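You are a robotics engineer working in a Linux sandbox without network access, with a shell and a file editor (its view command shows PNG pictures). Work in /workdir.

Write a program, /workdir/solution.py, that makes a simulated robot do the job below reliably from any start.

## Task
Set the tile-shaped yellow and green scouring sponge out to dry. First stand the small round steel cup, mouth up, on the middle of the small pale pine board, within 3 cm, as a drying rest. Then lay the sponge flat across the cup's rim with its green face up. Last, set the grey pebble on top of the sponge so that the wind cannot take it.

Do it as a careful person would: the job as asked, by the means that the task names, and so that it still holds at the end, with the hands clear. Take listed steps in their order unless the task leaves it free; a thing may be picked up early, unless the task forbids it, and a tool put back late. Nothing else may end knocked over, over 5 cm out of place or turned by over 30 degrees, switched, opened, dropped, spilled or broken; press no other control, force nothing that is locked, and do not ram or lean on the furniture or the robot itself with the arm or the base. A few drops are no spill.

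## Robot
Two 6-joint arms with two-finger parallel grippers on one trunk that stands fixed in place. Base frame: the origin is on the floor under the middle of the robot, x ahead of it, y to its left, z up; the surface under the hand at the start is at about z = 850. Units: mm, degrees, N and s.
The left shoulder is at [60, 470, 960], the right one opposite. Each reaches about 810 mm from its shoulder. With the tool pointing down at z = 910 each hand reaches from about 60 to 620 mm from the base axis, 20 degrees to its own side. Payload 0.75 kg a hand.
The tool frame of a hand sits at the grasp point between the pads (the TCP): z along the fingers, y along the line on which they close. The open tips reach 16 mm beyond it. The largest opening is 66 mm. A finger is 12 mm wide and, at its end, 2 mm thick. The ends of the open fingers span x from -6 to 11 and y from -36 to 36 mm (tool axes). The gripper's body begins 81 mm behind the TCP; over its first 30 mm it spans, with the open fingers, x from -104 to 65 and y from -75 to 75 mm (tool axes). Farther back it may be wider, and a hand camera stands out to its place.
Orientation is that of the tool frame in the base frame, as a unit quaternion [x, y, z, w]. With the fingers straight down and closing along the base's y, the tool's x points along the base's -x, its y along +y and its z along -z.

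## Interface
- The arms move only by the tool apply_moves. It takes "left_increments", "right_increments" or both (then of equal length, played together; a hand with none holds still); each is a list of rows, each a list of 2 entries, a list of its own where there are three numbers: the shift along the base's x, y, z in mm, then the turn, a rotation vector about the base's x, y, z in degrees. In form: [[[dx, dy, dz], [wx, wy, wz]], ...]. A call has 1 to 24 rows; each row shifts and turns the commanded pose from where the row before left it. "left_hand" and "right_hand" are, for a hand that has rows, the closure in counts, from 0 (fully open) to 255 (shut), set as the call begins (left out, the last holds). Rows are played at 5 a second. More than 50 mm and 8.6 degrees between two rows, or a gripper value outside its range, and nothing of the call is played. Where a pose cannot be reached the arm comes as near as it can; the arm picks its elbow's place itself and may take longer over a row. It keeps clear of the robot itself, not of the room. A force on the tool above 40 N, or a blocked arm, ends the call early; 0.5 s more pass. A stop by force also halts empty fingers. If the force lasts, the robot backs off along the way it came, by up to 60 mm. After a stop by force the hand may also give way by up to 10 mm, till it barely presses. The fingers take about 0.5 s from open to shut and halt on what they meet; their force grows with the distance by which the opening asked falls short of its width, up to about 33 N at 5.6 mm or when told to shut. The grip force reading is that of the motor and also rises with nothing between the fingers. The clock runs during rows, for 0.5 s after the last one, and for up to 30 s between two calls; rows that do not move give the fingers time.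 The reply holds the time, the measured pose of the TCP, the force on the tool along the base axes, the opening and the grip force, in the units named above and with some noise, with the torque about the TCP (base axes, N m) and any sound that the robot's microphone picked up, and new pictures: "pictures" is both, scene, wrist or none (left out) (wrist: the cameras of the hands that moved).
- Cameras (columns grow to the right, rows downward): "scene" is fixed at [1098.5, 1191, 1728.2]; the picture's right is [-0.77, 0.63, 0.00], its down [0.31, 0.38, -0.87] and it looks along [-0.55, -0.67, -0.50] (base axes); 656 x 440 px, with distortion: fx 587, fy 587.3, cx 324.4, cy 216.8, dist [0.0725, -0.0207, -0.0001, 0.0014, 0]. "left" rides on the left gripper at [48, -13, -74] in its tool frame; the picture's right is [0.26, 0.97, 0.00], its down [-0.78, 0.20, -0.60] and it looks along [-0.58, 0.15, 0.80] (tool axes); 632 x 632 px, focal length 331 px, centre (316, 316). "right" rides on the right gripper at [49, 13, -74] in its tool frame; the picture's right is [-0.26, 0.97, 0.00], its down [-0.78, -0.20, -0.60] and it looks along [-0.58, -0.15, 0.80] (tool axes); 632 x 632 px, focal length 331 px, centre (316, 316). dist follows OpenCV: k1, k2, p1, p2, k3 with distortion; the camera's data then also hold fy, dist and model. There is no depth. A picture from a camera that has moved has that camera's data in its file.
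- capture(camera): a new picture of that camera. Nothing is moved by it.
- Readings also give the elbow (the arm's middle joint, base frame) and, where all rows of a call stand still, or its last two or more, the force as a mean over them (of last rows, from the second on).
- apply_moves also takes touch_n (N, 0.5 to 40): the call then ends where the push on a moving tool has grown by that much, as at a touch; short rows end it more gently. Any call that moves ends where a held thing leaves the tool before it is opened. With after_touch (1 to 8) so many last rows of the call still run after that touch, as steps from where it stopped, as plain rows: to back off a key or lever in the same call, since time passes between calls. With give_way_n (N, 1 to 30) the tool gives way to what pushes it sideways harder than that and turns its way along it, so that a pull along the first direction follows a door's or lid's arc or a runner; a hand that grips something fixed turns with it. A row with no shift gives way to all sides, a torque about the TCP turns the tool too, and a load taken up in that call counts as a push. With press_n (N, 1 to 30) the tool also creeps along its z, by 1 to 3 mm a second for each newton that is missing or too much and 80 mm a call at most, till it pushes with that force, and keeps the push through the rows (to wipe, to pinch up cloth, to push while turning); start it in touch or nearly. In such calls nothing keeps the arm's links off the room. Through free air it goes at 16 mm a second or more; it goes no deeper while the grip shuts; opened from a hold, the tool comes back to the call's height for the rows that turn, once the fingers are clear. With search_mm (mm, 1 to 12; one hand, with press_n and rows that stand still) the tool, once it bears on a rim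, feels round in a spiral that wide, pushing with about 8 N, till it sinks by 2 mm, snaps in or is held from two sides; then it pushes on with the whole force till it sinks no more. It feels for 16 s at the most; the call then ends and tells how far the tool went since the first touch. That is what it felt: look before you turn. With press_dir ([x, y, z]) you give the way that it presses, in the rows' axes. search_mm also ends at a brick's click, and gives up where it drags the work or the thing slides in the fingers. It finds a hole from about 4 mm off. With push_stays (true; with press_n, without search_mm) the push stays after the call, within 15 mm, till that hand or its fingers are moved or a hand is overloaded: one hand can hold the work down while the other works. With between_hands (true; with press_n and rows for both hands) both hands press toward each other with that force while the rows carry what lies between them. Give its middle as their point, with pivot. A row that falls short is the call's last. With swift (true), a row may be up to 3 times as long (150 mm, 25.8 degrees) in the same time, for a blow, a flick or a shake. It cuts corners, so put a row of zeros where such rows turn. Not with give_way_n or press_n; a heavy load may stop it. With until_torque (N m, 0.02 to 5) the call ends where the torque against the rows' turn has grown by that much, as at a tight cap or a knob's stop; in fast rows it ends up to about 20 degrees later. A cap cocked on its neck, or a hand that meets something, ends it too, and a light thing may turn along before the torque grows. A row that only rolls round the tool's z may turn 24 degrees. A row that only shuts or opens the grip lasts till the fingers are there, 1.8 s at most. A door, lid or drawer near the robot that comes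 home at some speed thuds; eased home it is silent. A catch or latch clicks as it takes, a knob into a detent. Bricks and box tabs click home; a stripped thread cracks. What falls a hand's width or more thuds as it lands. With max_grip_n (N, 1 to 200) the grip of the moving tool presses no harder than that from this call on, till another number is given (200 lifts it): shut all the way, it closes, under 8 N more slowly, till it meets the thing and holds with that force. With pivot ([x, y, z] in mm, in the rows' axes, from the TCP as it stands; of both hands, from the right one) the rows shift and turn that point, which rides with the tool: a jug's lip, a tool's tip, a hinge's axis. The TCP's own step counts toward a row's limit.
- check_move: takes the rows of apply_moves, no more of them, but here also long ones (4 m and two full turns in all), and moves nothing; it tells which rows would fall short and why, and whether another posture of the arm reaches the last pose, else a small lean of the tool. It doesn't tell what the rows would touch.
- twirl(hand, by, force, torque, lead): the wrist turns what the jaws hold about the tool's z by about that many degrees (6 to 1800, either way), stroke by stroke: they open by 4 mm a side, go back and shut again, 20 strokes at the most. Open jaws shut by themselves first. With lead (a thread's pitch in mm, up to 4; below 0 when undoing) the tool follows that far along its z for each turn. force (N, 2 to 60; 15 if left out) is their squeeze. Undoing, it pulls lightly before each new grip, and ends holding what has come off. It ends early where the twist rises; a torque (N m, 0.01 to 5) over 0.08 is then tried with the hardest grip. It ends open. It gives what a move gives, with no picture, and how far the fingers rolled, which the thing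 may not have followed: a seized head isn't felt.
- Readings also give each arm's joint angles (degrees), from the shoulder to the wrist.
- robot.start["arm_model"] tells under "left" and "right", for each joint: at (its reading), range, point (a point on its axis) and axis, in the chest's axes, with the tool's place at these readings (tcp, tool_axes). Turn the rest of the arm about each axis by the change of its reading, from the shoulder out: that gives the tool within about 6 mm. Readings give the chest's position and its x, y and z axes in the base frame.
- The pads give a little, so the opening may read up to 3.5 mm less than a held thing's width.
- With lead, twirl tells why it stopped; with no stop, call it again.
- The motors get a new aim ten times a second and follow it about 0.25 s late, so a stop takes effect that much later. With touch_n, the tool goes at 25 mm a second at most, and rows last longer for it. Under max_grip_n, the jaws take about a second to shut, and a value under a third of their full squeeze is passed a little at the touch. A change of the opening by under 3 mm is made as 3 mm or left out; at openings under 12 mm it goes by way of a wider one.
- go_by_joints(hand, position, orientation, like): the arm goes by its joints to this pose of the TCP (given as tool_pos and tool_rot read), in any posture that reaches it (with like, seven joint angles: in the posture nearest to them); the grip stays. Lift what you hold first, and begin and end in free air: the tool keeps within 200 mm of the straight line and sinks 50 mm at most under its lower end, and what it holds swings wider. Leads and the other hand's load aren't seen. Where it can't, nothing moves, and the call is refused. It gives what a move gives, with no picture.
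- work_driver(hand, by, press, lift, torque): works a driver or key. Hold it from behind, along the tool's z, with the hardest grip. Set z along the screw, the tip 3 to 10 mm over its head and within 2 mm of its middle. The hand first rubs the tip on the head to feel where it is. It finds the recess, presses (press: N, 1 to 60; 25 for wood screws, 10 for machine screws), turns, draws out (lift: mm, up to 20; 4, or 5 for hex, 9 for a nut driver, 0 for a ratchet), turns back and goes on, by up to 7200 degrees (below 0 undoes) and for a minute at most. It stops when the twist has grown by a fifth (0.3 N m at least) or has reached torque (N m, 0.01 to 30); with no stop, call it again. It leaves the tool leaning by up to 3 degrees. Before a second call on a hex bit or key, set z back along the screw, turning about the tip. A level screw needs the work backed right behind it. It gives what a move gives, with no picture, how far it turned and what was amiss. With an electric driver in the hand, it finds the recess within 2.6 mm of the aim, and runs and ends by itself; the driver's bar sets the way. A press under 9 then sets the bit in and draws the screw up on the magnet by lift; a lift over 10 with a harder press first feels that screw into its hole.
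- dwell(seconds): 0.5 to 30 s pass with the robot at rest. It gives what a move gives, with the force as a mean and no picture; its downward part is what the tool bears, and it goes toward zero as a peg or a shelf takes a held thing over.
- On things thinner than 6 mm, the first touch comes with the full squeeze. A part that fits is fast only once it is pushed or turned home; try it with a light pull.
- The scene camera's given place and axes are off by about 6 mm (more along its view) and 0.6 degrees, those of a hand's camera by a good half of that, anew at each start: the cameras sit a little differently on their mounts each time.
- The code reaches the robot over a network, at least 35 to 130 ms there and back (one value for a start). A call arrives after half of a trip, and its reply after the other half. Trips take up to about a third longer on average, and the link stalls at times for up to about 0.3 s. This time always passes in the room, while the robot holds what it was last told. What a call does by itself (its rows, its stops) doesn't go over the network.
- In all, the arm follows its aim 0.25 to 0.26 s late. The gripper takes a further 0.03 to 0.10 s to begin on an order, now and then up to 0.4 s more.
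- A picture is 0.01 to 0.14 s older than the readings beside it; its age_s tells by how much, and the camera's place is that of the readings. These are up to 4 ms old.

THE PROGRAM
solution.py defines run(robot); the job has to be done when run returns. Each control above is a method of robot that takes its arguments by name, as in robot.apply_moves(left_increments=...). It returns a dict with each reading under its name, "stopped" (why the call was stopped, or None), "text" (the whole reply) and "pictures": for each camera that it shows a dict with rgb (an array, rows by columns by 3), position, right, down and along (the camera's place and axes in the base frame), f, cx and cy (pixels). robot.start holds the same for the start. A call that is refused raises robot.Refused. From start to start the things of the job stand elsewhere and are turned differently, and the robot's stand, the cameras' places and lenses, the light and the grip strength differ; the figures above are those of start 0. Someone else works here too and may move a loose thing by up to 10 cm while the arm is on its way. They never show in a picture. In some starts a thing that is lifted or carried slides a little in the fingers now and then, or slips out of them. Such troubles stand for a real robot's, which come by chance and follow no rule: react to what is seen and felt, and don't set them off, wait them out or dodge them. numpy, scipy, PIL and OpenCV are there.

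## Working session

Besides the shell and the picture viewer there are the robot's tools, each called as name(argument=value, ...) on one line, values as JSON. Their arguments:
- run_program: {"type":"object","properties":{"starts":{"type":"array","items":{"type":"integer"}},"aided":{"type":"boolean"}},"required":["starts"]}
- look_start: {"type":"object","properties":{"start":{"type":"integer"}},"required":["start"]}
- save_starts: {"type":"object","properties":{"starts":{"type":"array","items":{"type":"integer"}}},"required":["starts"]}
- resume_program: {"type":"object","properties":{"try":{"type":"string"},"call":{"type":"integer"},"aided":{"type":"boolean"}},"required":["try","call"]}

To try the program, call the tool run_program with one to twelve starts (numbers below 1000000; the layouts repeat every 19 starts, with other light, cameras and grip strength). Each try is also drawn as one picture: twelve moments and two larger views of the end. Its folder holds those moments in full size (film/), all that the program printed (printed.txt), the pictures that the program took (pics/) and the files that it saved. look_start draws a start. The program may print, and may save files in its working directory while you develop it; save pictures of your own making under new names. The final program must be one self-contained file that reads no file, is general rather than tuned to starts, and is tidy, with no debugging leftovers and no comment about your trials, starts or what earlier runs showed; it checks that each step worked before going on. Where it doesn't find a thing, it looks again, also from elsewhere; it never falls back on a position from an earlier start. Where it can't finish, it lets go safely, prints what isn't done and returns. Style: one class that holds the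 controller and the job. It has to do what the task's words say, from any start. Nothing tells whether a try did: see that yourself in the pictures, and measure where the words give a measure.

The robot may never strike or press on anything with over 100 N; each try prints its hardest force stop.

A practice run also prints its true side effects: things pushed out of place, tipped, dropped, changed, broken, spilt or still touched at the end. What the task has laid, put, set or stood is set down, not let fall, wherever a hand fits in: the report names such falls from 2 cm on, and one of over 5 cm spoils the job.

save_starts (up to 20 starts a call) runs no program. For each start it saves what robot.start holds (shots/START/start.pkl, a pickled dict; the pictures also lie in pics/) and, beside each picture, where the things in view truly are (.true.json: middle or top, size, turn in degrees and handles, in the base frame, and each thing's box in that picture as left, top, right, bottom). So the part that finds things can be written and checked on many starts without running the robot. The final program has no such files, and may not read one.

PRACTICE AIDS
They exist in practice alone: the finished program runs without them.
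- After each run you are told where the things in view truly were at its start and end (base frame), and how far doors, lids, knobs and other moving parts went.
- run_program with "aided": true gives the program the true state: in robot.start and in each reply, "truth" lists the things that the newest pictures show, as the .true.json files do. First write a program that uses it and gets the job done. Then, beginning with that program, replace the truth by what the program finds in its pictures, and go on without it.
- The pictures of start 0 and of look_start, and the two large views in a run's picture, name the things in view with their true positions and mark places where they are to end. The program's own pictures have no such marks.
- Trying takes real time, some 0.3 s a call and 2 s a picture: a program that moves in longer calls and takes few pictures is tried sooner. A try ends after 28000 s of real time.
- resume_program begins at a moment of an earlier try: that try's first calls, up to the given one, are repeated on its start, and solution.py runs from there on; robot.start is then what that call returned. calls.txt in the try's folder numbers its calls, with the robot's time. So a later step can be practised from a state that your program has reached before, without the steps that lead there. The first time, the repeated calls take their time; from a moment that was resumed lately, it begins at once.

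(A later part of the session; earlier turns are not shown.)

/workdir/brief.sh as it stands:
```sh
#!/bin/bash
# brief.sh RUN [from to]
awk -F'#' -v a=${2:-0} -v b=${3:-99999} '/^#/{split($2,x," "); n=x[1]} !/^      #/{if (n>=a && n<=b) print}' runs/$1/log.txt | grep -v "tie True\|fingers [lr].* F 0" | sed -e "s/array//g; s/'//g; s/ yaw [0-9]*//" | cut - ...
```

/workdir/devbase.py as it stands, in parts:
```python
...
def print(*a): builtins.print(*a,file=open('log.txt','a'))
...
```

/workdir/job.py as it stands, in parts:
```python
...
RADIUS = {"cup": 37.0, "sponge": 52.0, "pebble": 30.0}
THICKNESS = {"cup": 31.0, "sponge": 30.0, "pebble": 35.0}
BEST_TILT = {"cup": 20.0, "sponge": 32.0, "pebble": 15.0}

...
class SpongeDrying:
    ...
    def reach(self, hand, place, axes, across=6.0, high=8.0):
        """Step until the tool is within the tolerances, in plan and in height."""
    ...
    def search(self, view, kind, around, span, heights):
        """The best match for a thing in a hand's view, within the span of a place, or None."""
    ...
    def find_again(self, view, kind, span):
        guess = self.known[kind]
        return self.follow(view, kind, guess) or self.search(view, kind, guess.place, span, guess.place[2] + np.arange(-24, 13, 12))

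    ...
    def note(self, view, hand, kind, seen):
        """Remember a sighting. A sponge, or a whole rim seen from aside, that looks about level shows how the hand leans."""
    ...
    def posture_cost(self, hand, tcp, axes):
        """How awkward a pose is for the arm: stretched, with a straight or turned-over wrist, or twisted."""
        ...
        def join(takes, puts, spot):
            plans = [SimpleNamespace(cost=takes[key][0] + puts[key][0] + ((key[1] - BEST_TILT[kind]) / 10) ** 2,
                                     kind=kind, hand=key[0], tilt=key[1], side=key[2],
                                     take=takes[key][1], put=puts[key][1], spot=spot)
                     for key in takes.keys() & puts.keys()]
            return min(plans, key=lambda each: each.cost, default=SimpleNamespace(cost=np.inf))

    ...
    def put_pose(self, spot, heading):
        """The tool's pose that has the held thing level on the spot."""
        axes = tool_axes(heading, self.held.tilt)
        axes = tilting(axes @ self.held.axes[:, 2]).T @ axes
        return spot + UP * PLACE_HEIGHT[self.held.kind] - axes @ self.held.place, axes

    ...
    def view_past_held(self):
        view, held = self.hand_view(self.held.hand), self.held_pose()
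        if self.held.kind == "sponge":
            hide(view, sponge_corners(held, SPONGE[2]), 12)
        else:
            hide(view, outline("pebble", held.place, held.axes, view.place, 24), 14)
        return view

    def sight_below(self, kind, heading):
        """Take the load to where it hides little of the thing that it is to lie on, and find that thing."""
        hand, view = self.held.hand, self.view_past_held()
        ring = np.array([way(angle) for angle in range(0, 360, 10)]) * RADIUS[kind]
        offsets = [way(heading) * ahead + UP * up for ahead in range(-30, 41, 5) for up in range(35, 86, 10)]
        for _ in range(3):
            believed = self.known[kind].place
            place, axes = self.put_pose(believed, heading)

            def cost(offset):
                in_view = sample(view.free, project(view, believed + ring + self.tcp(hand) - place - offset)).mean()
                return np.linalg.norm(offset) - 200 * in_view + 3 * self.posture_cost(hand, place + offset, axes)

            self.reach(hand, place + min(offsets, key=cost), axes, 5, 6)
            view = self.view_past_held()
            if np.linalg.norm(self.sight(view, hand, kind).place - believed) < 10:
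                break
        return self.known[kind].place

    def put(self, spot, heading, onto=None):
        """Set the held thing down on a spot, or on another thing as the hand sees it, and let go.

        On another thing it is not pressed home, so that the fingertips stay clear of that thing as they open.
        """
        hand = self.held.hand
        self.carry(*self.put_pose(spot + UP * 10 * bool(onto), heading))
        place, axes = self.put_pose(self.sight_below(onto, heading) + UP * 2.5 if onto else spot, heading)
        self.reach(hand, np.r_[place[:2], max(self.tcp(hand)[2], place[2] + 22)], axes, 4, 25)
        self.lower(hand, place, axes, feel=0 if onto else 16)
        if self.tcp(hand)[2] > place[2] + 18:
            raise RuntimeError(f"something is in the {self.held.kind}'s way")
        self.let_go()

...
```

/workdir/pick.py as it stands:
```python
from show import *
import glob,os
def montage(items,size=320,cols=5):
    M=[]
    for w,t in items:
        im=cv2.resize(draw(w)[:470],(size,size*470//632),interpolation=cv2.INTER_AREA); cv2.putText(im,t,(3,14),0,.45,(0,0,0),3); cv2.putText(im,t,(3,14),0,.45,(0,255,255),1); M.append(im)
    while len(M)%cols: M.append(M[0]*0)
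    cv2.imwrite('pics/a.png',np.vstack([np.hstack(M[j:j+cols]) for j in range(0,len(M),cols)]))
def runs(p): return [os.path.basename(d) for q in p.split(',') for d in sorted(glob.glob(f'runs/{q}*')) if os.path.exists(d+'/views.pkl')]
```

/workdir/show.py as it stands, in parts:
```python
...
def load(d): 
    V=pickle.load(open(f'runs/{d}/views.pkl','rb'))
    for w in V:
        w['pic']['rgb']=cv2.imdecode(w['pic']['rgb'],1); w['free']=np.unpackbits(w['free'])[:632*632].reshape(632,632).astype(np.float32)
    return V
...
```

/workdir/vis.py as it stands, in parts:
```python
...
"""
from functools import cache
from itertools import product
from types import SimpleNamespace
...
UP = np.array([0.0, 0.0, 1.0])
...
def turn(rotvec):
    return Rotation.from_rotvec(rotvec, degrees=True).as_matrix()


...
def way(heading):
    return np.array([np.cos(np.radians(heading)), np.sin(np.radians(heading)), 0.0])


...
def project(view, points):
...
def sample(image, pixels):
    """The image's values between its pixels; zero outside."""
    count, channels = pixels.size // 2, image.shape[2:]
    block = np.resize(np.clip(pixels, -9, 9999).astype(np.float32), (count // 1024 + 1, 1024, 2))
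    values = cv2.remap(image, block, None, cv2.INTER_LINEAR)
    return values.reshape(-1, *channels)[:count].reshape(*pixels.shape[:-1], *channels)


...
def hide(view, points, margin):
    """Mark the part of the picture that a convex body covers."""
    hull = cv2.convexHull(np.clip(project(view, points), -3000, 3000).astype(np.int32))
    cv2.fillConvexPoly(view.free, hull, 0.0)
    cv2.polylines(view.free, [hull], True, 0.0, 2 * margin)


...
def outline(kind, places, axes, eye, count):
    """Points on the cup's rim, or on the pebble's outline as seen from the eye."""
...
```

View /workdir/pics/a.png

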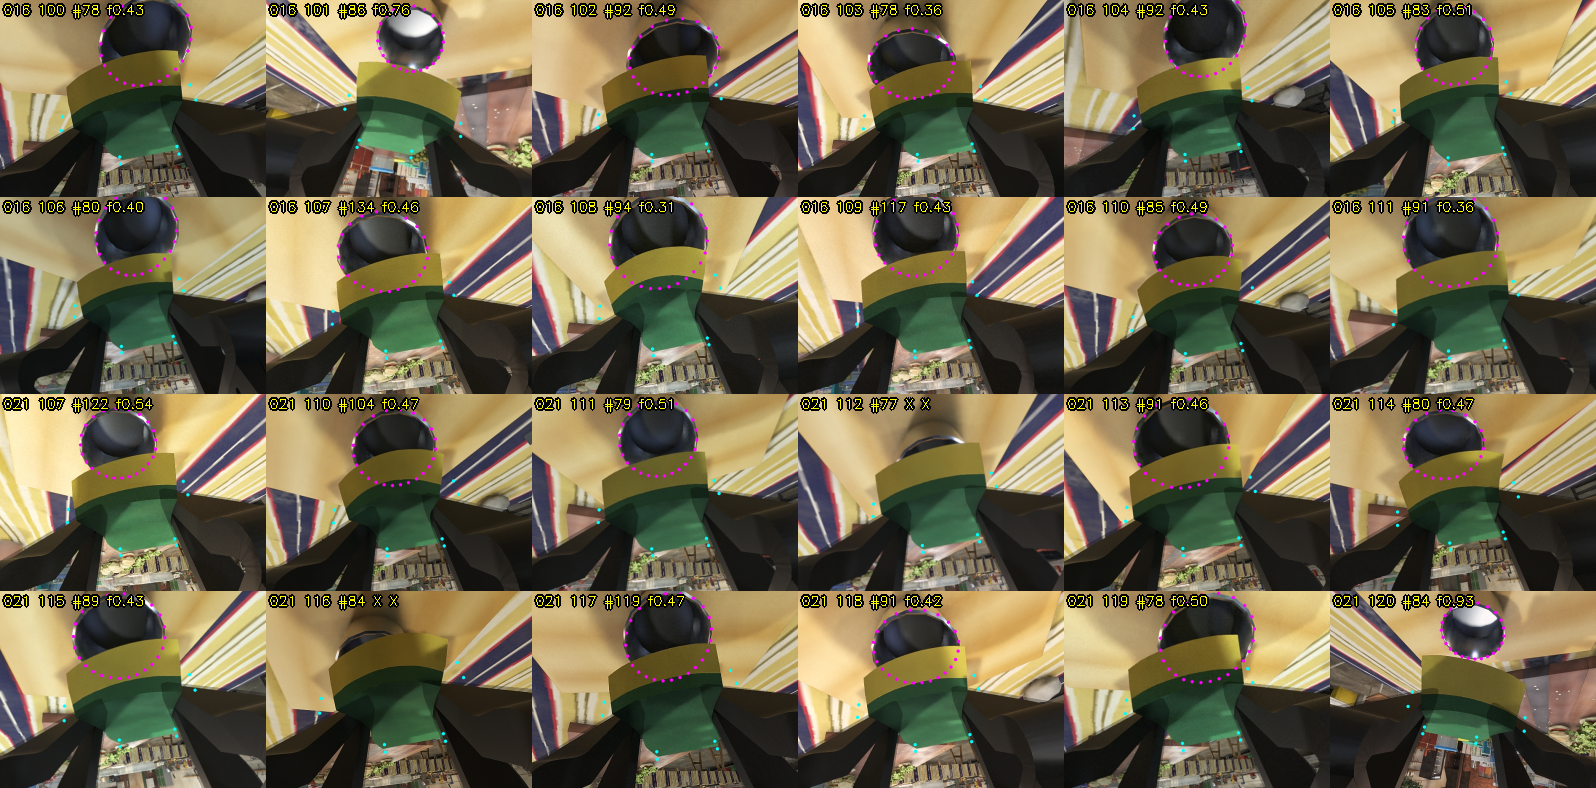

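```bash
cd /workdir && grep -l "TROUBLE.*hand was" runs/021*/log.txt; for r in 021_start111 021_start116; do echo == $r; grep -B8 -A3 "TEXT" runs/$r/log.txt | cut -c1-230 | head -60; done
```

```text
runs/021_start111/log.txt
== 021_start111
      #115 r by [  0.8   0.2 -15.9] at [321.4 197.3 891.7] lag [-2.6  3.1 -1.3] w 66.0 reach 579 F 14
      #116 r by [  1.9   0.9 -10.1] at [322.4 196.1 875.7] lag [-1.7  5.2  4.6] w 66.0 reach 579 F 33
      #117 r by [ 0.9  2.1 -4. ] at [325.  199.6 876.4] lag [-3.5  3.8 -0.1] w 66.0 reach 580 F 10
      #118 r by [-1.7 -1.4 -4. ] at [324.9 199.7 876.1] lag [-5.1  2.3 -3.8] w 66.0 reach 580 F 6
      #119 r by [-1.6 -1.5 -4. ] at [323.2 197.3 869.8] lag [-5.   3.2 -1.5] w 66.0 reach 578 F 10
#119 lowered, over goal [-0.1 -0.9  0.5]
#121 fingers right 47.6 F 22.7
      #122 r by [ 0.   0.  54.2] at [320.2 194.1 885. ] lag [-3.3  6.8 36.1] w 47.6 reach 585 F 11
   TEXT 0]] | stopped in row 3 (right hand): the held thing left the tool; the commanded pose is now the measured one
#123 TROUBLE RuntimeError: the pebble slipped out of the fingers
#124 fingers right 30.0 F 0.1
      #125 r by [ -5.2 -13.8  57. ] at [317.4 189.3 965.7] lag [ 0.5 -1.7 25.9] w 30.0 reach 595 F 9
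      #126 r by [-0.6 -4.7 13.9] at [316.6 186.2 981.3] lag [ 0.7 -3.3 24.2] w 30.0 reach 596 F 10
   TEXT 0]] | stops so far: 1, the hardest at 40 N | stopped in row 3 (right hand): the force on the tool passed its limit at 40 N (the readings are from after the stop); the commanded pose is now the measured one
#127 TROUBLE RuntimeError: the right hand was stopped in row 3 (right hand): the force on the tool passed its limit at 40 N (the readings are from after the stop); the commanded pose is now the measured one
      #128 r by [ 164.  -242.1   45.5] at [ 486.7  -63.9 1035.4] lag [-0.1 -3.6  7.1] w 30.0 reach 585 F 24
#129 follow sponge [525.5 -20.7 923.8] sc 1.00 slant 2.4 yaw 44 -true [ 4.5  6.3 -2.2]
--
      #201 l by [  2.1   3.2 -16.1] at [319.9 200.6 899.6] lag [  0.4   2.8 -10.6] w 65.9 reach 366 F 6
      #202 l by [ 1.8  0.6 -8.6] at [322.3 201.5 890.5] lag [ -0.2   2.5 -10.1] w 65.9 reach 366 F 6
      #203 l by [-0.6 -0.3 -4.5] at [322.6 201.7 887.1] lag [ -1.1   2.  -11.2] w 65.9 reach 365 F 7
      #204 l by [-0.9 -0.5 -4. ] at [322.1 200.9 882.8] lag [ -1.5   2.3 -10.9] w 65.9 reach 362 F 7
      #205 l by [-0.4  0.3 -2.2] at [321.1 201.2 880.2] lag [ -0.9   2.3 -10.5] w 65.9 reach 362 F 6
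#205 lowered, over goal [-0.6  0.  -0.4]
#207 fingers left 48.0 F 22.5
      #208 l by [ 0.   0.  49.4] at [317.8 203.1 915.4] lag [2.1 0.3 3.3] w 48.0 reach 369 F 9
   TEXT 0]] | stops so far: 1, the hardest at 40 N | stopped in row 7 (left hand): the held thing left the tool; the commanded pose is now the measured one
#209 TROUBLE RuntimeError: the pebble slipped out of the fingers
#210 fingers left 30.0 F 0.0
      #211 l by [ 0.  0. 57.] at [376.3 142.6 967.3] lag [-0.4 -0.5 11. ] w 30.0 reach 411 F 9
== 021_start116
      #259 r by [-0.1  0.6 -4. ] at [ 321.2 -317.2  882. ] lag [-14.5   0.8  -8.8] w 37.0 reach 254 F 6
      #260 r by [ 0.3  0.2 -4. ] at [ 322.8 -316.3  878.9] lag [-15.8   0.1  -9.7] w 37.2 reach 253 F 10
      #261 r by [-1.3 -0.7 -4. ] at [ 322.5 -316.6  877.3] lag [-16.8  -0.3 -12.1] w 37.6 reach 252 F 12
      #262 r by [-1.  -0.4 -4. ] at [ 322.5 -316.7  875.3] lag [-17.8  -0.6 -14.1] w 38.2 reach 250 F 16
      #263 r by [-1.  -0.3 -4. ] at [ 322.1 -316.6  873.9] lag [-18.4  -1.  -16.7] w 39.4 reach 250 F 21
      #264 r by [-0.6 -0.4 -4. ] at [ 322.9 -316.2  873.7] lag [-19.8  -1.8 -20.5] w 39.2 reach 250 F 33
      #265 r by [0.  0.  6.4] at [ 322.5 -316.3  873.7] lag [-19.4  -1.7 -14.1] w 39.2 reach 252 F 13
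#265 lowered, over goal [ 1.   0.7 -6.4]
   TEXT .0001, 0.0, 1.0]] | stops so far: 1, the hardest at 48 N | stopped in row 1 (right hand): the force on the tool passed its limit at 48 N (the readings are from after the stop); the commanded pose is now the measured one
#267 fingers right 65.6 F 0.1
      #268 r by [ 0.  0. 57.] at [ 314.4 -313.3  923.2] lag [1.8 0.1 8.7] w 65.6 reach 272 F 11
      #269 r by [ 0.   0.  29.1] at [ 315.3 -313.9  952.9] lag [0.9 0.7 8.1] w 65.6 reach 289 F 11
```

```bash
cd /workdir && python - <<'EOF'
import re,glob
for d in sorted(glob.glob('runs/021*')):
    L=open(d+'/log.txt').read().splitlines(); out=[]
    for i,l in enumerate(L):
        if 'lowered' in l:
            F=[]; j=i-1
            while j>0 and L[j].startswith('      #') and len(F)<5:
                m=re.search(r'w ([\d.]+) reach (\d+) F (\d+)',L[j]); F.insert(0,int(m[3])); w=float(m[1]); r=m[2]; j-=1
            if F and (w<16 or max(F)>20): out.append(f"w{w:.0f} r{r} {F}")
    print(d[-3:],*out,sep=' | ')
print()
for d in sorted(glob.glob('runs/021*')):
    R=[(int(m[1]),int(m[2])) for m in re.finditer(r'reach (\d+) F (\d+)',open(d+'/log.txt').read())]
    print(d[-3:],'n',len(R),'max reach',max(R),'F>25',[x for x in R if x[1]>25])
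EOF
```

```text
107 | w2 r486 [8, 13, 14, 18, 11] | w2 r555 [18, 11, 17, 18, 10]
110 | w46 r570 [30, 12, 7, 6] | w8 r552 [19, 11, 14, 9, 9]
111 | w8 r560 [16, 9, 14, 14, 6] | w44 r535 [17, 7, 24, 25, 25] | w66 r579 [14, 33, 10, 6, 10] | w66 r561 [22, 16, 5, 9, 20]
112 | w2 r583 [26, 27, 9, 22, 17] | w44 r394 [8, 12, 15, 21, 6] | w44 r396 [11, 10, 16, 23, 10]
113 | w9 r556 [8, 18, 7, 15, 17]
114 | w8 r542 [7, 7, 10, 14, 17] | w38 r559 [30, 30, 27]
115 | w7 r563 [11, 25, 26, 10, 19]
116 | w9 r562 [8, 18, 23, 12, 22] | w38 r296 [13, 17, 24, 31, 14] | w38 r252 [12, 16, 21, 33, 13] | w37 r243 [14, 15, 24, 34, 11] | w37 r236 [11, 12, 16, 26, 8] | w38 r246 [11, 15, 26, 36, 8]
117 | w46 r412 [13, 15, 16, 21, 9] | w1 r574 [5, 16, 22, 21, 5] | w43 r492 [21, 4, 18, 18, 13]
118 | w6 r556 [7, 14, 13, 9, 10] | w42 r516 [24, 24, 18]
119 | w3 r559 [6, 8, 12, 14, 15]
120 | w1 r560 [26, 7, 21, 22, 4] | w42 r549 [6, 6, 5, 8, 22] | w50 r569 [27, 5, 7, 19, 9]

107 n 180 max reach (584, 26) F>25 [(569, 29), (550, 28), (584, 26), (580, 34), (567, 31), (560, 32), (546, 29), (542, 27), (577, 34), (577, 31), (552, 27), (545, 27), (560, 30), (541, 30), (559, 29), (571, 32), (580, 36)]
110 n 441 max reach (590, 31) F>25 [(569, 30), (570, 30), (556, 31), (555, 30), (554, 26), (561, 29), (567, 29), (552, 28), (577, 26), (550, 28), (570, 32), (548, 29), (548, 28), (551, 28), (572, 32), (550, 30), (548, 27), (553, 27), (573, 32), (552, 31), (550, 30), (549, 28), (574, 33), (552, 31), (548, 29), (549, 26), (572, 31), (551, 30), (548, 29), (549, 27), (572, 32), (549, 30), (548, 27), (550, 26), (571, 32), (551, 31), (550, 31), (590, 31), (551, 27), (573, 33), (556, 32), (553, 30), (565, 30), (575, 32), (580, 30)]
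111 n 206 max reach (596, 10) F>25 [(586, 30), (564, 27), (581, 34), (551, 27), (563, 29), (554, 32), (539, 30), (561, 30), (570, 28), (586, 33), (579, 33), (582, 32), (582, 35), (542, 27), (570, 32), (523, 29), (527, 29), (528, 29), (511, 27), (507, 26), (526, 26), (579, 33)]
112 n 507 max reach (596, 9) F>25 [(591, 30), (583, 26), (582, 27), (575, 30), (580, 31), (591, 35), (577, 30), (576, 30), (578, 27), (577, 28), (576, 31), (576, 33), (577, 29), (578, 31), (590, 33), (578, 30), (590, 33), (575, 26), (581, 29), (593, 34), (553, 26), (553, 26), (577, 31), (589, 33), (577, 31), (591, 31), (577, 30), (553, 26)]
113 n 109 max reach (584, 17) F>25 [(563, 27), (558, 26), (564, 28), (543, 28), (572, 30), (573, 26), (560, 26)]
114 n 105 max reach (571, 17) F>25 [(561, 27), (566, 29), (559, 30), (546, 30), (543, 27), (559, 26)]
115 n 119 max reach (590, 35) F>25 [(576, 31), (568, 30), (565, 26), (556, 30), (547, 28), (561, 28), (562, 33), (583, 26), (590, 35)]
116 n 397 max reach (588, 26) F>25 [(567, 26), (294, 31), (250, 33), (242, 34), (233, 26), (245, 26), (245, 36), (569, 26), (573, 28), (554, 29), (577, 28), (579, 30), (588, 26), (568, 26)]
117 n 138 max reach (590, 19) F>25 [(549, 26), (572, 31), (574, 30), (562, 29), (581, 33), (560, 32), (559, 29), (546, 29), (571, 28), (582, 34)]
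118 n 129 max reach (578, 16) F>25 [(576, 29), (563, 28), (551, 26), (551, 27), (535, 27), (548, 26)]
119 n 114 max reach (578, 22) F>25 [(560, 27), (567, 28), (570, 28)]
120 n 109 max reach (578, 20) F>25 [(560, 26), (542, 26), (537, 27), (558, 26), (558, 26), (576, 27), (565, 27), (547, 28), (568, 26), (569, 27)]
```

```bash
cd /workdir && cp job.py job_v3.py && python - <<'EOF'
s=open('job.py').read()
a=s.index("    def sight_below(self, kind, heading):"); b=s.index("    def put(self, spot, heading, onto=None):")
new='''    def vantage(self, view, kind, heading, doubt):
        """A pose near the put pose from which the load hides little of the thing below, even if that is off by the doubt."""
        hand, believed = self.held.hand, self.known[kind].place
        ring = believed + np.array([way(angle) for angle in range(0, 360, 15)]) * RADIUS[kind]
        points = ring + way(heading) * np.array([-doubt, 0, doubt])[:, None, None]
        here, turned = self.tcp(hand), self.axes(hand)
        place, level = self.put_pose(believed, heading)

        def option(ahead, up, pitch):
            tcp, axes = place + way(heading) * ahead + UP * up, turn(way(heading - 90) * pitch) @ level
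            in_view = sample(view.free, project(view, here + (points - tcp) @ axes @ turned.T)).mean()
            return np.hypot(ahead, up) + 1.5 * pitch + 3 * self.posture_cost(hand, tcp, axes) - 40 * doubt * in_view, tcp, axes

        options = [option(*each) for each in product(range(-30, 41, 5), range(35, 96, 10), (0, 5, 10, 15))]
        return min(options, key=lambda each: each[0])[1:]

    def sight_below(self, kind, heading):
        """Find the thing that the load is to lie on, from a clearer vantage each time that fails."""
        hand, view = self.held.hand, self.view_past_held()
        for doubt in (7, 14, 25):
            believed = self.known[kind].place
            self.reach(hand, *self.vantage(view, kind, heading, doubt), 5, 6)
            view = self.view_past_held()
            seen = self.find_again(view, kind, 24)
            if seen and np.linalg.norm(self.note(view, hand, kind, seen).place - believed) < 10:
                break
        if seen is None:
            raise RuntimeError(f"the {kind} is no longer where it was")
        return self.known[kind].place

'''
s=s[:a]+new+s[b:]
s=s.replace('''hide(view, outline("pebble", held.place, held.axes, view.place, 24), 14)''','''hide(view, outline("pebble", held.place, held.axes, view.place, 24), 36)''')
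s=s.replace('''feel=0 if onto else 16)''','''feel=0 if onto else FEEL[self.held.kind])''')
s=s.replace('''BEST_TILT = {''','''FEEL = {"cup": 16.0, "sponge": 6.0, "pebble": 14.0}
BEST_TILT = {''')
open('job.py','w').write(s)
s=open('vis.py').read().replace("from functools import cache\n","")
open('vis.py','w').write(s)
EOF
grep -n "cache" vis.py job.py; cat vis.py job.py devtail.py > solution.py; python -c "import solution"; sed -n 1,40p t7.py
```

```text
from lib import *
import solution as S, time
from solution import *
class R: pass
for i in range(19):
    r=R(); r.start=start(i); j=SpongeDrying(r); T=truth(i); b=T['pine board']
    j.board=thing(np.r_[b['centre'][:2],865],turn(UP*(b['yaw']+90)))
    k=np.array(T['scouring sponge']['corners']); e=k[1]-k[0]
    if np.linalg.norm(e)<70: e=k[2]-k[1]
    j.known={'cup':thing(np.r_[T['pastry ring']['centre'][:2],881]),'sponge':thing(k.mean(0)+UP,turn(UP*heading_of(e))),'pebble':thing(T['cloth weight']['centre'],turn(UP*T['cloth weight']['yaw']))}
    g=j.board.place; o=f'{i}'; t=time.time()
    for kind in STACK:
        for _ in range(3):
            p=j.plan(kind,g); o+=f" | {kind[0]} {p.hand[0]} t{p.tilt} {(p.take+180)%360-180:.0f}>{p.put:.0f} c{p.cost:.0f}"
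            if p.spot is None: break
            o+=f' via {p.spot[:2].round()}'; j.known[kind]=thing(p.spot+UP*PLACE_HEIGHT[kind],turn(UP*p.put))
        g=g+UP*PLACE_HEIGHT[kind]; j.known[kind]=thing(g)
    print(o,round(time.time()-t,1))
```

run_program(starts=[112,116,110,121,122,123,124,125], aided=true)

```text
start 112: the program ran to its end; ended at 295 s after 209 calls; force stops 0; side effects: none; picture: runs/022_start112/film.png
truly, at the start (base frame, mm): pastry ring middle [571.0, 215.0, 865.0], turned -27.0 degrees; pine board middle [572.0, -41.0, 857.0], turned 116.0 degrees; scouring sponge middle [505.0, -241.0, 865.0]; cloth weight middle [434.0, 167.0, 867.0], turned -24.0 degrees
truly, at the end (base frame, mm): pastry ring middle [572.0, -29.0, 880.0], turned 38.0 degrees; pine board middle [572.0, -41.0, 857.0], turned 116.0 degrees; scouring sponge middle [568.0, -27.0, 911.0]; cloth weight middle [568.0, -28.0, 942.0], turned -133.0 degrees
Mishap: the cup is no longer where it was
Done: the cup stands on the board, the sponge lies across it and the pebble on top.

start 116: the program ran to its end; ended at 216 s after 151 calls; force stops 0; side effects: none; picture: runs/022_start116/film.png
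truly, at the start (base frame, mm): pastry ring middle [597.0, 109.0, 865.0], turned -150.0 degrees; pine board middle [448.0, -117.0, 857.0], turned -81.0 degrees; scouring sponge middle [340.0, -303.0, 865.0]; cloth weight middle [415.0, 239.0, 867.0], turned 23.0 degrees
truly, at the end (base frame, mm): pastry ring middle [439.0, -114.0, 880.0], turned 163.0 degrees; pine board middle [448.0, -117.0, 857.0], turned -81.0 degrees; scouring sponge middle [443.0, -112.0, 911.0]; cloth weight middle [440.0, -116.0, 942.0], turned -62.0 degrees
Done: the cup stands on the board, the sponge lies across it and the pebble on top.

start 110: the program ran to its end; ended at 318 s after 224 calls; force stops 0; side effects: none; picture: runs/022_start110/film.png
truly, at the start (base frame, mm): pastry ring middle [579.0, 121.0, 865.0], turned 48.0 degrees; pine board middle [448.0, -82.0, 857.0], turned 85.0 degrees; scouring sponge middle [577.0, -297.0, 865.0]; cloth weight middle [460.0, 176.0, 867.0], turned -84.0 degrees
truly, at the end (base frame, mm): pastry ring middle [445.0, -86.0, 880.0], turned -18.0 degrees; pine board middle [449.0, -83.0, 857.0], turned 85.0 degrees; scouring sponge middle [443.0, -85.0, 911.0]; cloth weight middle [449.0, -81.0, 942.0], turned -57.0 degrees
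Mishap: the cup is no longer where it was
Done: the cup stands on the board, the sponge lies across it and the pebble on top.

start 121: the program ran to its end; ended at 359 s after 256 calls; force stops 0; side effects: none; picture: runs/022_start121/film.png
truly, at the start (base frame, mm): pastry ring middle [541.0, 185.0, 865.0], turned -172.0 degrees; pine board middle [447.0, -107.0, 857.0], turned 79.0 degrees; scouring sponge middle [375.0, -289.0, 865.0]; cloth weight middle [351.0, 132.0, 867.0], turned 75.0 degrees
truly, at the end (base frame, mm): pastry ring middle [447.0, -113.0, 880.0], turned 126.0 degrees; pine board middle [447.0, -107.0, 857.0], turned 79.0 degrees; scouring sponge middle [447.0, -112.0, 911.0]; cloth weight middle [452.0, -108.0, 942.0], turned 44.0 degrees
Mishap: the pebble slipped out of the fingers
Mishap: the pebble slipped out of the fingers
Done: the cup stands on the board, the sponge lies across it and the pebble on top.

start 122: the program ran to its end; ended at 246 s after 163 calls; force stops 0; side effects: none; picture: runs/022_start122/film.png
truly, at the start (base frame, mm): pastry ring middle [495.0, 188.0, 865.0], turned -17.0 degrees; pine board middle [438.0, -95.0, 857.0], turned 110.0 degrees; scouring sponge middle [341.0, -327.0, 865.0]; cloth weight middle [340.0, 181.0, 867.0], turned -111.0 degrees
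truly, at the end (base frame, mm): pastry ring middle [434.0, -101.0, 880.0], turned 19.0 degrees; pine board middle [438.0, -95.0, 857.0], turned 110.0 degrees; scouring sponge middle [433.0, -100.0, 911.0]; cloth weight middle [439.0, -101.0, 942.0], turned -66.0 degrees
Mishap: the cup is no longer where it was
Done: the cup stands on the board, the sponge lies across it and the pebble on top.

start 123: the program ran to its end; ended at 209 s after 149 calls; force stops 0; side effects: none; picture: runs/022_start123/film.png
truly, at the start (base frame, mm): pastry ring middle [644.0, 195.0, 865.0], turned -111.0 degrees; pine board middle [406.0, 18.0, 857.0], turned 101.0 degrees; scouring sponge middle [580.0, -268.0, 865.0]; cloth weight middle [384.0, 239.0, 867.0], turned -72.0 degrees
truly, at the end (base frame, mm): pastry ring middle [402.0, 10.0, 880.0], turned -110.0 degrees; pine board middle [406.0, 18.0, 857.0], turned 101.0 degrees; scouring sponge middle [397.0, 8.0, 911.0]; cloth weight middle [396.0, 6.0, 942.0], turned -63.0 degrees
Done: the cup stands on the board, the sponge lies across it and the pebble on top.

start 124: the program ran to its end; ended at 214 s after 150 calls; force stops 0; side effects: none; picture: runs/022_start124/film.png
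truly, at the start (base frame, mm): pastry ring middle [547.0, 239.0, 865.0], turned 16.0 degrees; pine board middle [525.0, -42.0, 857.0], turned -144.0 degrees; scouring sponge middle [521.0, -346.0, 865.0]; cloth weight middle [378.0, 167.0, 867.0], turned -15.0 degrees
truly, at the end (base frame, mm): pastry ring middle [524.0, -29.0, 880.0], turned 26.0 degrees; pine board middle [525.0, -42.0, 857.0], turned -144.0 degrees; scouring sponge middle [518.0, -28.0, 911.0]; cloth weight middle [521.0, -30.0, 942.0], turned -48.0 degrees
Done: the cup stands on the board, the sponge lies across it and the pebble on top.

start 125: the program ran to its end; ended at 212 s after 142 calls; force stops 0; side effects: none; picture: runs/022_start125/film.png
truly, at the start (base frame, mm): pastry ring middle [539.0, 247.0, 865.0], turned -161.0 degrees; pine board middle [433.0, -62.0, 857.0], turned 0.0 degrees; scouring sponge middle [566.0, -279.0, 865.0]; cloth weight middle [392.0, 250.0, 867.0], turned 91.0 degrees
truly, at the end (base frame, mm): pastry ring middle [431.0, -66.0, 880.0], turned -142.0 degrees; pine board middle [433.0, -62.0, 857.0], turned 0.0 degrees; scouring sponge middle [427.0, -66.0, 911.0]; cloth weight middle [425.0, -63.0, 942.0], turned 128.0 degrees
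Done: the cup stands on the board, the sponge lies across it and the pebble on top.
```

```bash
cd /workdir; for r in 112 110 122; do echo == $r; ./brief.sh 022_start$r | grep -B4 -A5 TROUBLE | cut -c1-160; done; cat > h3.py <<'EOF'
from pick import *
it=[]
for r in runs(sys.argv[1]):
    for w in load(r):
        if w['held'] and w['held'][0]!='cup' and w['fits']:
            it.append((w,f"{r[:3]} {r[9:]} #{w['n']} "+' '.join(f"{f[0][0]}{f[2]['score']:.2f}" if f[2] else 'X' for f in w['fits'])))
montage(it[:30],266,6)
EOF
python h3.py 022
```

```text
== 112
#11 follow cup [551.4 197.8 878.6] sc 0.71 slant 0.4 -true [ 0.4  0.8 -1.9]
#16 lowered, over goal [-0.3  1.5 -0.8]
#17 follow cup NONE
#17 search cup NONE
#17 TROUBLE RuntimeError: the cup is no longer where it was
#23 STEPS 0 board [568.6 -41.2 865. ] {cup: ([509., 160., 881.]), sponge: ([ 501., -248.,  880.]), pebble: ([430., 170., 868.])} shift [11.1 -1.2  0. ] cup-boar
   TRUE cup-board [-59.  202.   15.5] sponge-cup [  -8.  -402.    -0.5] pebble-sponge [-71.  408.  -12.5]
#23 t=34.9 PLAN {cost: 19.9, kind: cup, hand: left, tilt: 45, side: 1, take: -79.6, put: -25.2, spot: None}
#25 search cup [514.6 157.4 870.6] sc 0.97 slant 2.6 -true [ 1.6 -3.6 -9.9]
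#25 t=42.9 PLAN {cost: 25.6, kind: cup, hand: left, tilt: 45, side: 1, take: -79.5, put: -25.0, spot: None}
== 110
#7 t=14.8 PLAN {cost: 8.3, kind: cup, hand: left, tilt: 35, side: -1, take: -34.2, put: -75.3, spot: None}
#9 follow cup [583.1 124.8 882.4] sc 0.96 slant 1.8 -true [4.1 3.8 1.9]
#12 follow cup NONE
#12 search cup NONE
#12 TROUBLE RuntimeError: the cup is no longer where it was
#18 STEPS 0 board [445.8 -88.4 865. ] {cup: ([523.,  64., 881.]), sponge: ([ 577., -308.,  880.]), pebble: ([459., 175., 868.])} shift [ 5.8 -5.9  0. ] cup-boar
   TRUE cup-board [ 77.  148.   15.5] sponge-cup [  52.2 -362.8   -0.5] pebble-sponge [-117.2  472.8  -12.5]
#18 t=31.7 PLAN {cost: 6.9, kind: cup, hand: left, tilt: 40, side: -1, take: 3.8, put: -55.3, spot: None}
#20 search cup [523.7  64.9 879.9] sc 0.90 slant 3.8 -true [-1.3 -1.1 -0.6]
#20 t=40.2 PLAN {cost: 5.7, kind: cup, hand: left, tilt: 40, side: -1, take: 3.2, put: -55.9, spot: None}
== 122
#6 t=12.8 PLAN {cost: 4.6, kind: cup, hand: left, tilt: 35, side: 1, take: -53.5, put: -37.2, spot: None}
#9 follow cup [497.1 186.6 884.2] sc 0.89 slant 3.1 -true [ 2.1 -1.4  3.7]
#13 follow cup NONE
#13 search cup NONE
#13 TROUBLE RuntimeError: the cup is no longer where it was
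#19 STEPS 0 board [425.4 -97.5 865. ] {cup: ([405., 167., 881.]), sponge: ([ 325., -334.,  880.]), pebble: ([327., 188., 868.])} shift [-14.6  12.5   0. ] cup-b
   TRUE cup-board [-21.  262.   15.5] sponge-cup [ -76.  -493.8   -0.5] pebble-sponge [ -1.  507.8 -12.5]
#19 t=32.5 PLAN {cost: 7.2, kind: cup, hand: left, tilt: 40, side: 1, take: -86.2, put: -57.2, spot: None}
#21 search cup [413.6 173.8 878. ] sc 0.92 slant 3.3 -true [-3.4  6.8 -2.5]
#21 t=40.4 PLAN {cost: 5.6, kind: cup, hand: left, tilt: 35, side: 1, take: -84.9, put: -36.3, spot: None}
```

View /workdir/pics/a.png

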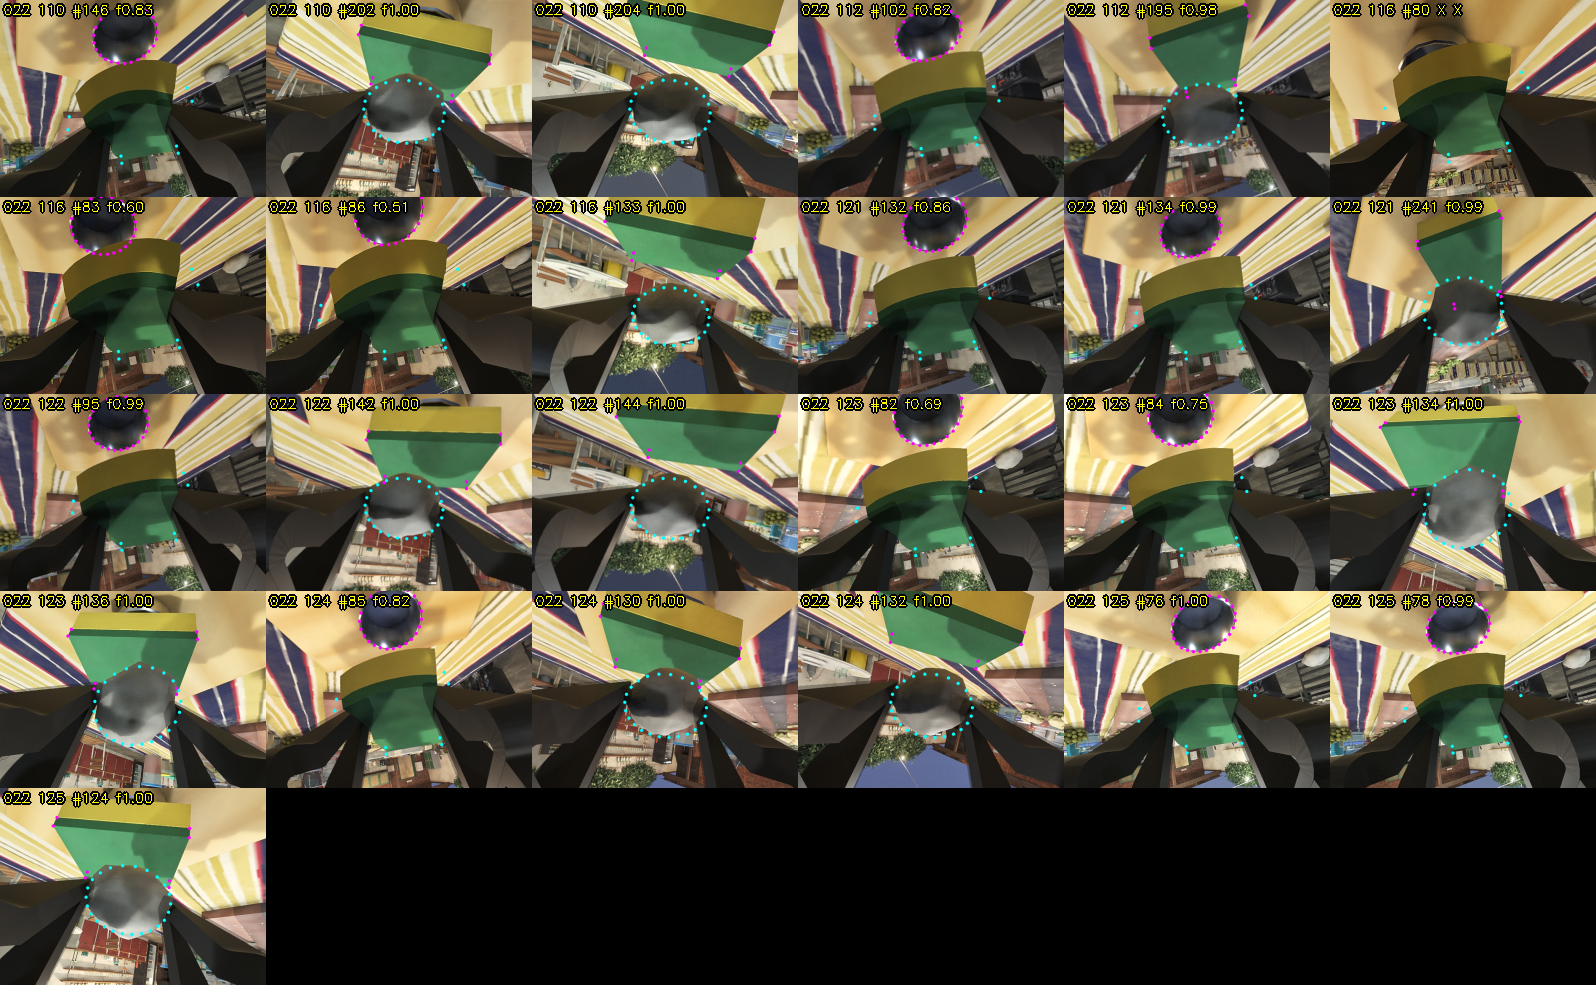

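```bash
cd /workdir && grep -n "PLAN" runs/022_start116/log.txt | cut -c1-200; awk '/#7[0-9] |#8[0-9] |#9[0-3] /' runs/022_start116/log.txt | cut -c1-170; grep "STEPS\|TRUE" runs/022_start116/log.txt | cut -c1-250
```

```text
6:#4 t=5.7 PLAN {'cost': 8.1, 'kind': 'cup', 'hand': 'left', 'tilt': 45, 'side': 1, 'take': -54.8, 'put': -37.6, 'spot': None}
11:#7 t=15.2 PLAN {'cost': 10.5, 'kind': 'cup', 'hand': 'left', 'tilt': 45, 'side': -1, 'take': -14.8, 'put': -77.4, 'spot': None}
61:#52 t=81.4 PLAN {'cost': 2.9, 'kind': 'sponge', 'hand': 'right', 'tilt': 30, 'side': 0, 'take': 82.9, 'put': 43.5, 'spot': None}
65:#55 t=87.6 PLAN {'cost': 2.7, 'kind': 'sponge', 'hand': 'right', 'tilt': 30, 'side': 0, 'take': 80.8, 'put': 43.5, 'spot': None}
115:#102 t=143.2 PLAN {'cost': 18.7, 'kind': 'pebble', 'hand': 'left', 'tilt': 45, 'side': 0, 'take': 0.0, 'put': -57.6, 'spot': None}
119:#105 t=150.9 PLAN {'cost': 20.6, 'kind': 'pebble', 'hand': 'left', 'tilt': 45, 'side': 0, 'take': 25.8, 'put': -57.6, 'spot': None}
#72 fingers right 41.2 F 5.7
      #73 r by [ 0.   0.  50.1] at [ 339.5 -320.7  922.2] lag [1.7 1.8 2.6] w 38.0 reach 312 F 10
      #74 r by [27.9 65.7 -8. ] at [ 367.1 -256.3  922.3] lag [ 2.   3.1 -5.5] w 37.0 reach 324 F 10
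      #75 r by [ 0.   0.  36.1] at [ 368.5 -255.6  947.3] lag [0.6 2.4 5.6] w 37.0 reach 340 F 10
      #76 r by [33.  92.1 -6.4] at [ 400.3 -166.8  949.6] lag [ 1.7  5.7 -3.1] w 37.0 reach 388 F 13
      #77 r by [10.9 29.5 -0.5] at [ 413.4 -136.5  949.3] lag [-0.5  4.9 -3.3] w 37.0 reach 428 F 14
      #79 r by [5. 6. 0.] at [ 418.8 -131.1  948.5] lag [-0.8  5.5 -2.5] w 37.0 reach 439 F 15
#80 follow cup NONE
#80 search cup NONE
      #81 r by [-25.8 -23.4  53.6] at [ 393.6 -149.1  991.7] lag [-1.4  0.1  7.9] w 37.0 reach 382 F 16
      #82 r by [-0.6 -5.4 10.4] at [ 393.9 -153.7 1003.9] lag [-2.3 -0.7  6.2] w 37.0 reach 379 F 15
#83 follow cup [ 448.8 -128.6  885.1] sc 0.60 slant 1.6 yaw 117 -true [  9.8 -14.6 -10.4]
      #84 r by [21.2 -6.8  0. ] at [ 410.1 -163.4 1012.9] lag [ 2.8  2.2 -2.8] w 37.0 reach 386 F 13
      #85 r by [ 5.   2.9 -6.9] at [ 416.  -161.3 1005.6] lag [ 1.9  3.  -2.5] w 37.0 reach 391 F 12
#86 follow cup [ 448.9 -124.9  886. ] sc 0.51 slant 1.9 yaw 117 -true [  9.9 -10.9  -9.5]
      #87 r by [17.3 21.6  0. ] at [ 435.  -140.5 1005. ] lag [ 0.2  3.8 -1.9] w 37.0 reach 467 F 16
      #88 r by [ -1.7   0.8 -40.8] at [ 435.2 -137.   968.6] lag [-1.6  1.1 -6.2] w 37.0 reach 453 F 8
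      #89 r by [ -1.9  -2.7 -24.4] at [ 432.7 -139.6  945.8] lag [-1.   1.  -7.8] w 37.0 reach 441 F 7
      #90 r by [  0.6  -0.1 -14.1] at [ 432.4 -139.6  931.1] lag [-0.1  1.  -7.3] w 37.0 reach 436 F 6
      #91 r by [ 0.9 -0.1 -7.5] at [ 433.6 -139.7  923.2] lag [-0.3  1.  -6.9] w 37.0 reach 433 F 7
      #92 r by [-0.3  0.  -4. ] at [ 433.4 -140.3  919.7] lag [-0.4  1.6 -7.4] w 37.0 reach 432 F 6
      #93 r by [-0.1  0.6 -4. ] at [ 434.6 -139.9  917.4] lag [-1.6  1.8 -9.1] w 37.2 reach 432 F 7
#4 STEPS 0 board [ 437.5 -125.   865. ] {'cup': array([590., 102., 881.]), 'sponge': array([ 322., -315.,  880.]), 'pebble': array([410., 233., 868.])} shift [0. 0. 0.] cup-board None
   TRUE cup-board [149.  226.   15.5] sponge-cup [-257.  -412.    -0.5] pebble-sponge [ 75.  542.  -12.5]
#52 STEPS 1 board [ 435.8 -126.   865. ] {'sponge': array([ 321., -316.,  880.]), 'pebble': array([408., 232., 868.]), 'cup': array([ 427., -123.,  891.])} shift [-1.7 -1.   0. ] cup-board [-9.1  3.4 26.2]
   TRUE cup-board [-9.   3.  30.5] sponge-cup [ -99.  -189.   -15.5] pebble-sponge [ 75.  542.  -12.5]
#102 STEPS 2 board [ 435.8 -126.   865. ] {'pebble': array([408., 232., 868.]), 'cup': array([ 449., -125.,  886.]), 'sponge': array([ 435., -121.,  922.])} shift [-1.7 -1.   0. ] cup-board [-9.1  3.4 26.2]
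   TRUE cup-board [-9.   3.  30.5] sponge-cup [ 3.5  2.5 30.5] pebble-sponge [-27.5 350.5 -58.5]
#151 STEPS 3 board [ 435.8 -126.   865. ] {'cup': array([ 449., -125.,  886.]), 'sponge': array([ 435., -120.,  922.]), 'pebble': array([ 434., -126.,  940.])} shift [-1.7 -1.   0. ] cup-board [-9.1  3.4 26.2]
   TRUE cup-board [-9.   3.  30.5] sponge-cup [ 3.5  2.5 30.5] pebble-sponge [-2.5 -4.5 16.5]
```

```bash
cd /workdir && python - <<'EOF'
s=open('job.py').read()
old=s[s.index("        hand, view = self.held.hand, self.view_past_held()\n        for doubt in (7, 14, 25):"):s.index("        if seen is None:\n            raise RuntimeError(f\"the {kind} is no longer where it was\")\n        return self.known[kind].place")]
new='''        hand, view, doubt = self.held.hand, self.view_past_held(), 8
        for _ in range(3):
            believed = self.known[kind].place
            self.reach(hand, *self.vantage(view, kind, heading, doubt), 5, 6)
            view = self.view_past_held()
            seen = self.find_again(view, kind, 24)
            if seen is None:
                doubt *= 2
            elif np.linalg.norm(self.note(view, hand, kind, seen).place - believed) < 10:
                break
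'''
s=s.replace(old,new); open('job.py','w').write(s)
EOF
cat runs/*/printed.txt | grep "Mishap\|clearing" | sed 's/ at [0-9]* N.*//; s/row [0-9]*//' | sort | uniq -c | sort -rn | head -20; ls runs | wc -l; for k in cup sponge pebble; do echo $k $(grep -l "$k slipped" runs/*/printed.txt | sed 's/.*start//; s/\/.*//' | sort -un | tr '\n' ' '); done; ls runs | sed 's/.*start//' | sort -un | wc -l
```

```text
     42 Mishap: the cup is no longer where it was
     16 Mishap: the pebble slipped out of the fingers
     14 Mishap: the left hand does not get where it is sent
      8 Mishap: the sponge is not to be found
      8 Mishap: the sponge is no longer where it was
      7 Mishap: the cup is not to be found
      6 Mishap: the pebble is no longer where it was
      4 Mishap: no hand can carry the pebble
      3 Mishap: the right hand was stopped in  (right hand): the force on the tool passed its limit
      2 While clearing up: the right hand was stopped in  (right hand): the force on the tool passed its limit
      2 Mishap: the cup slipped out of the fingers
      1 Mishap: the left hand does not see the cup
      1 Mishap: the grip missed the cup
      1 Mishap: the fingers do not get round the sponge
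79
cup 107 117
sponge
pebble 0 7 31 107 110 111 118 121
48
```

```bash
cd /workdir && cat vis.py job.py > solution.py && python -c "import solution" && (python -m pyflakes solution.py 2>&1 | head); awk 'length>135' solution.py | wc -l; wc -l solution.py; python - <<'EOF'
import re,ast
s=open('solution.py').read()
names=[n.name for n in ast.walk(ast.parse(s)) if isinstance(n,ast.FunctionDef)]+re.findall(r'^([A-Z_]+) =',s,re.M)
print([n for n in names if len(re.findall(r'\b'+n+r'\b',s))<2])
print(re.findall(r'.*\b(?:open\(|pickle|truth|debug|trial).*',s))
EOF
md5sum solution.py; cp solution.py final_a.py
```

```text
python3.13: No module named pyflakes
1
1180 solution.py
['__init__']
[]
458ece1c3a79a74bb0bae95122fe77f0  solution.py
```

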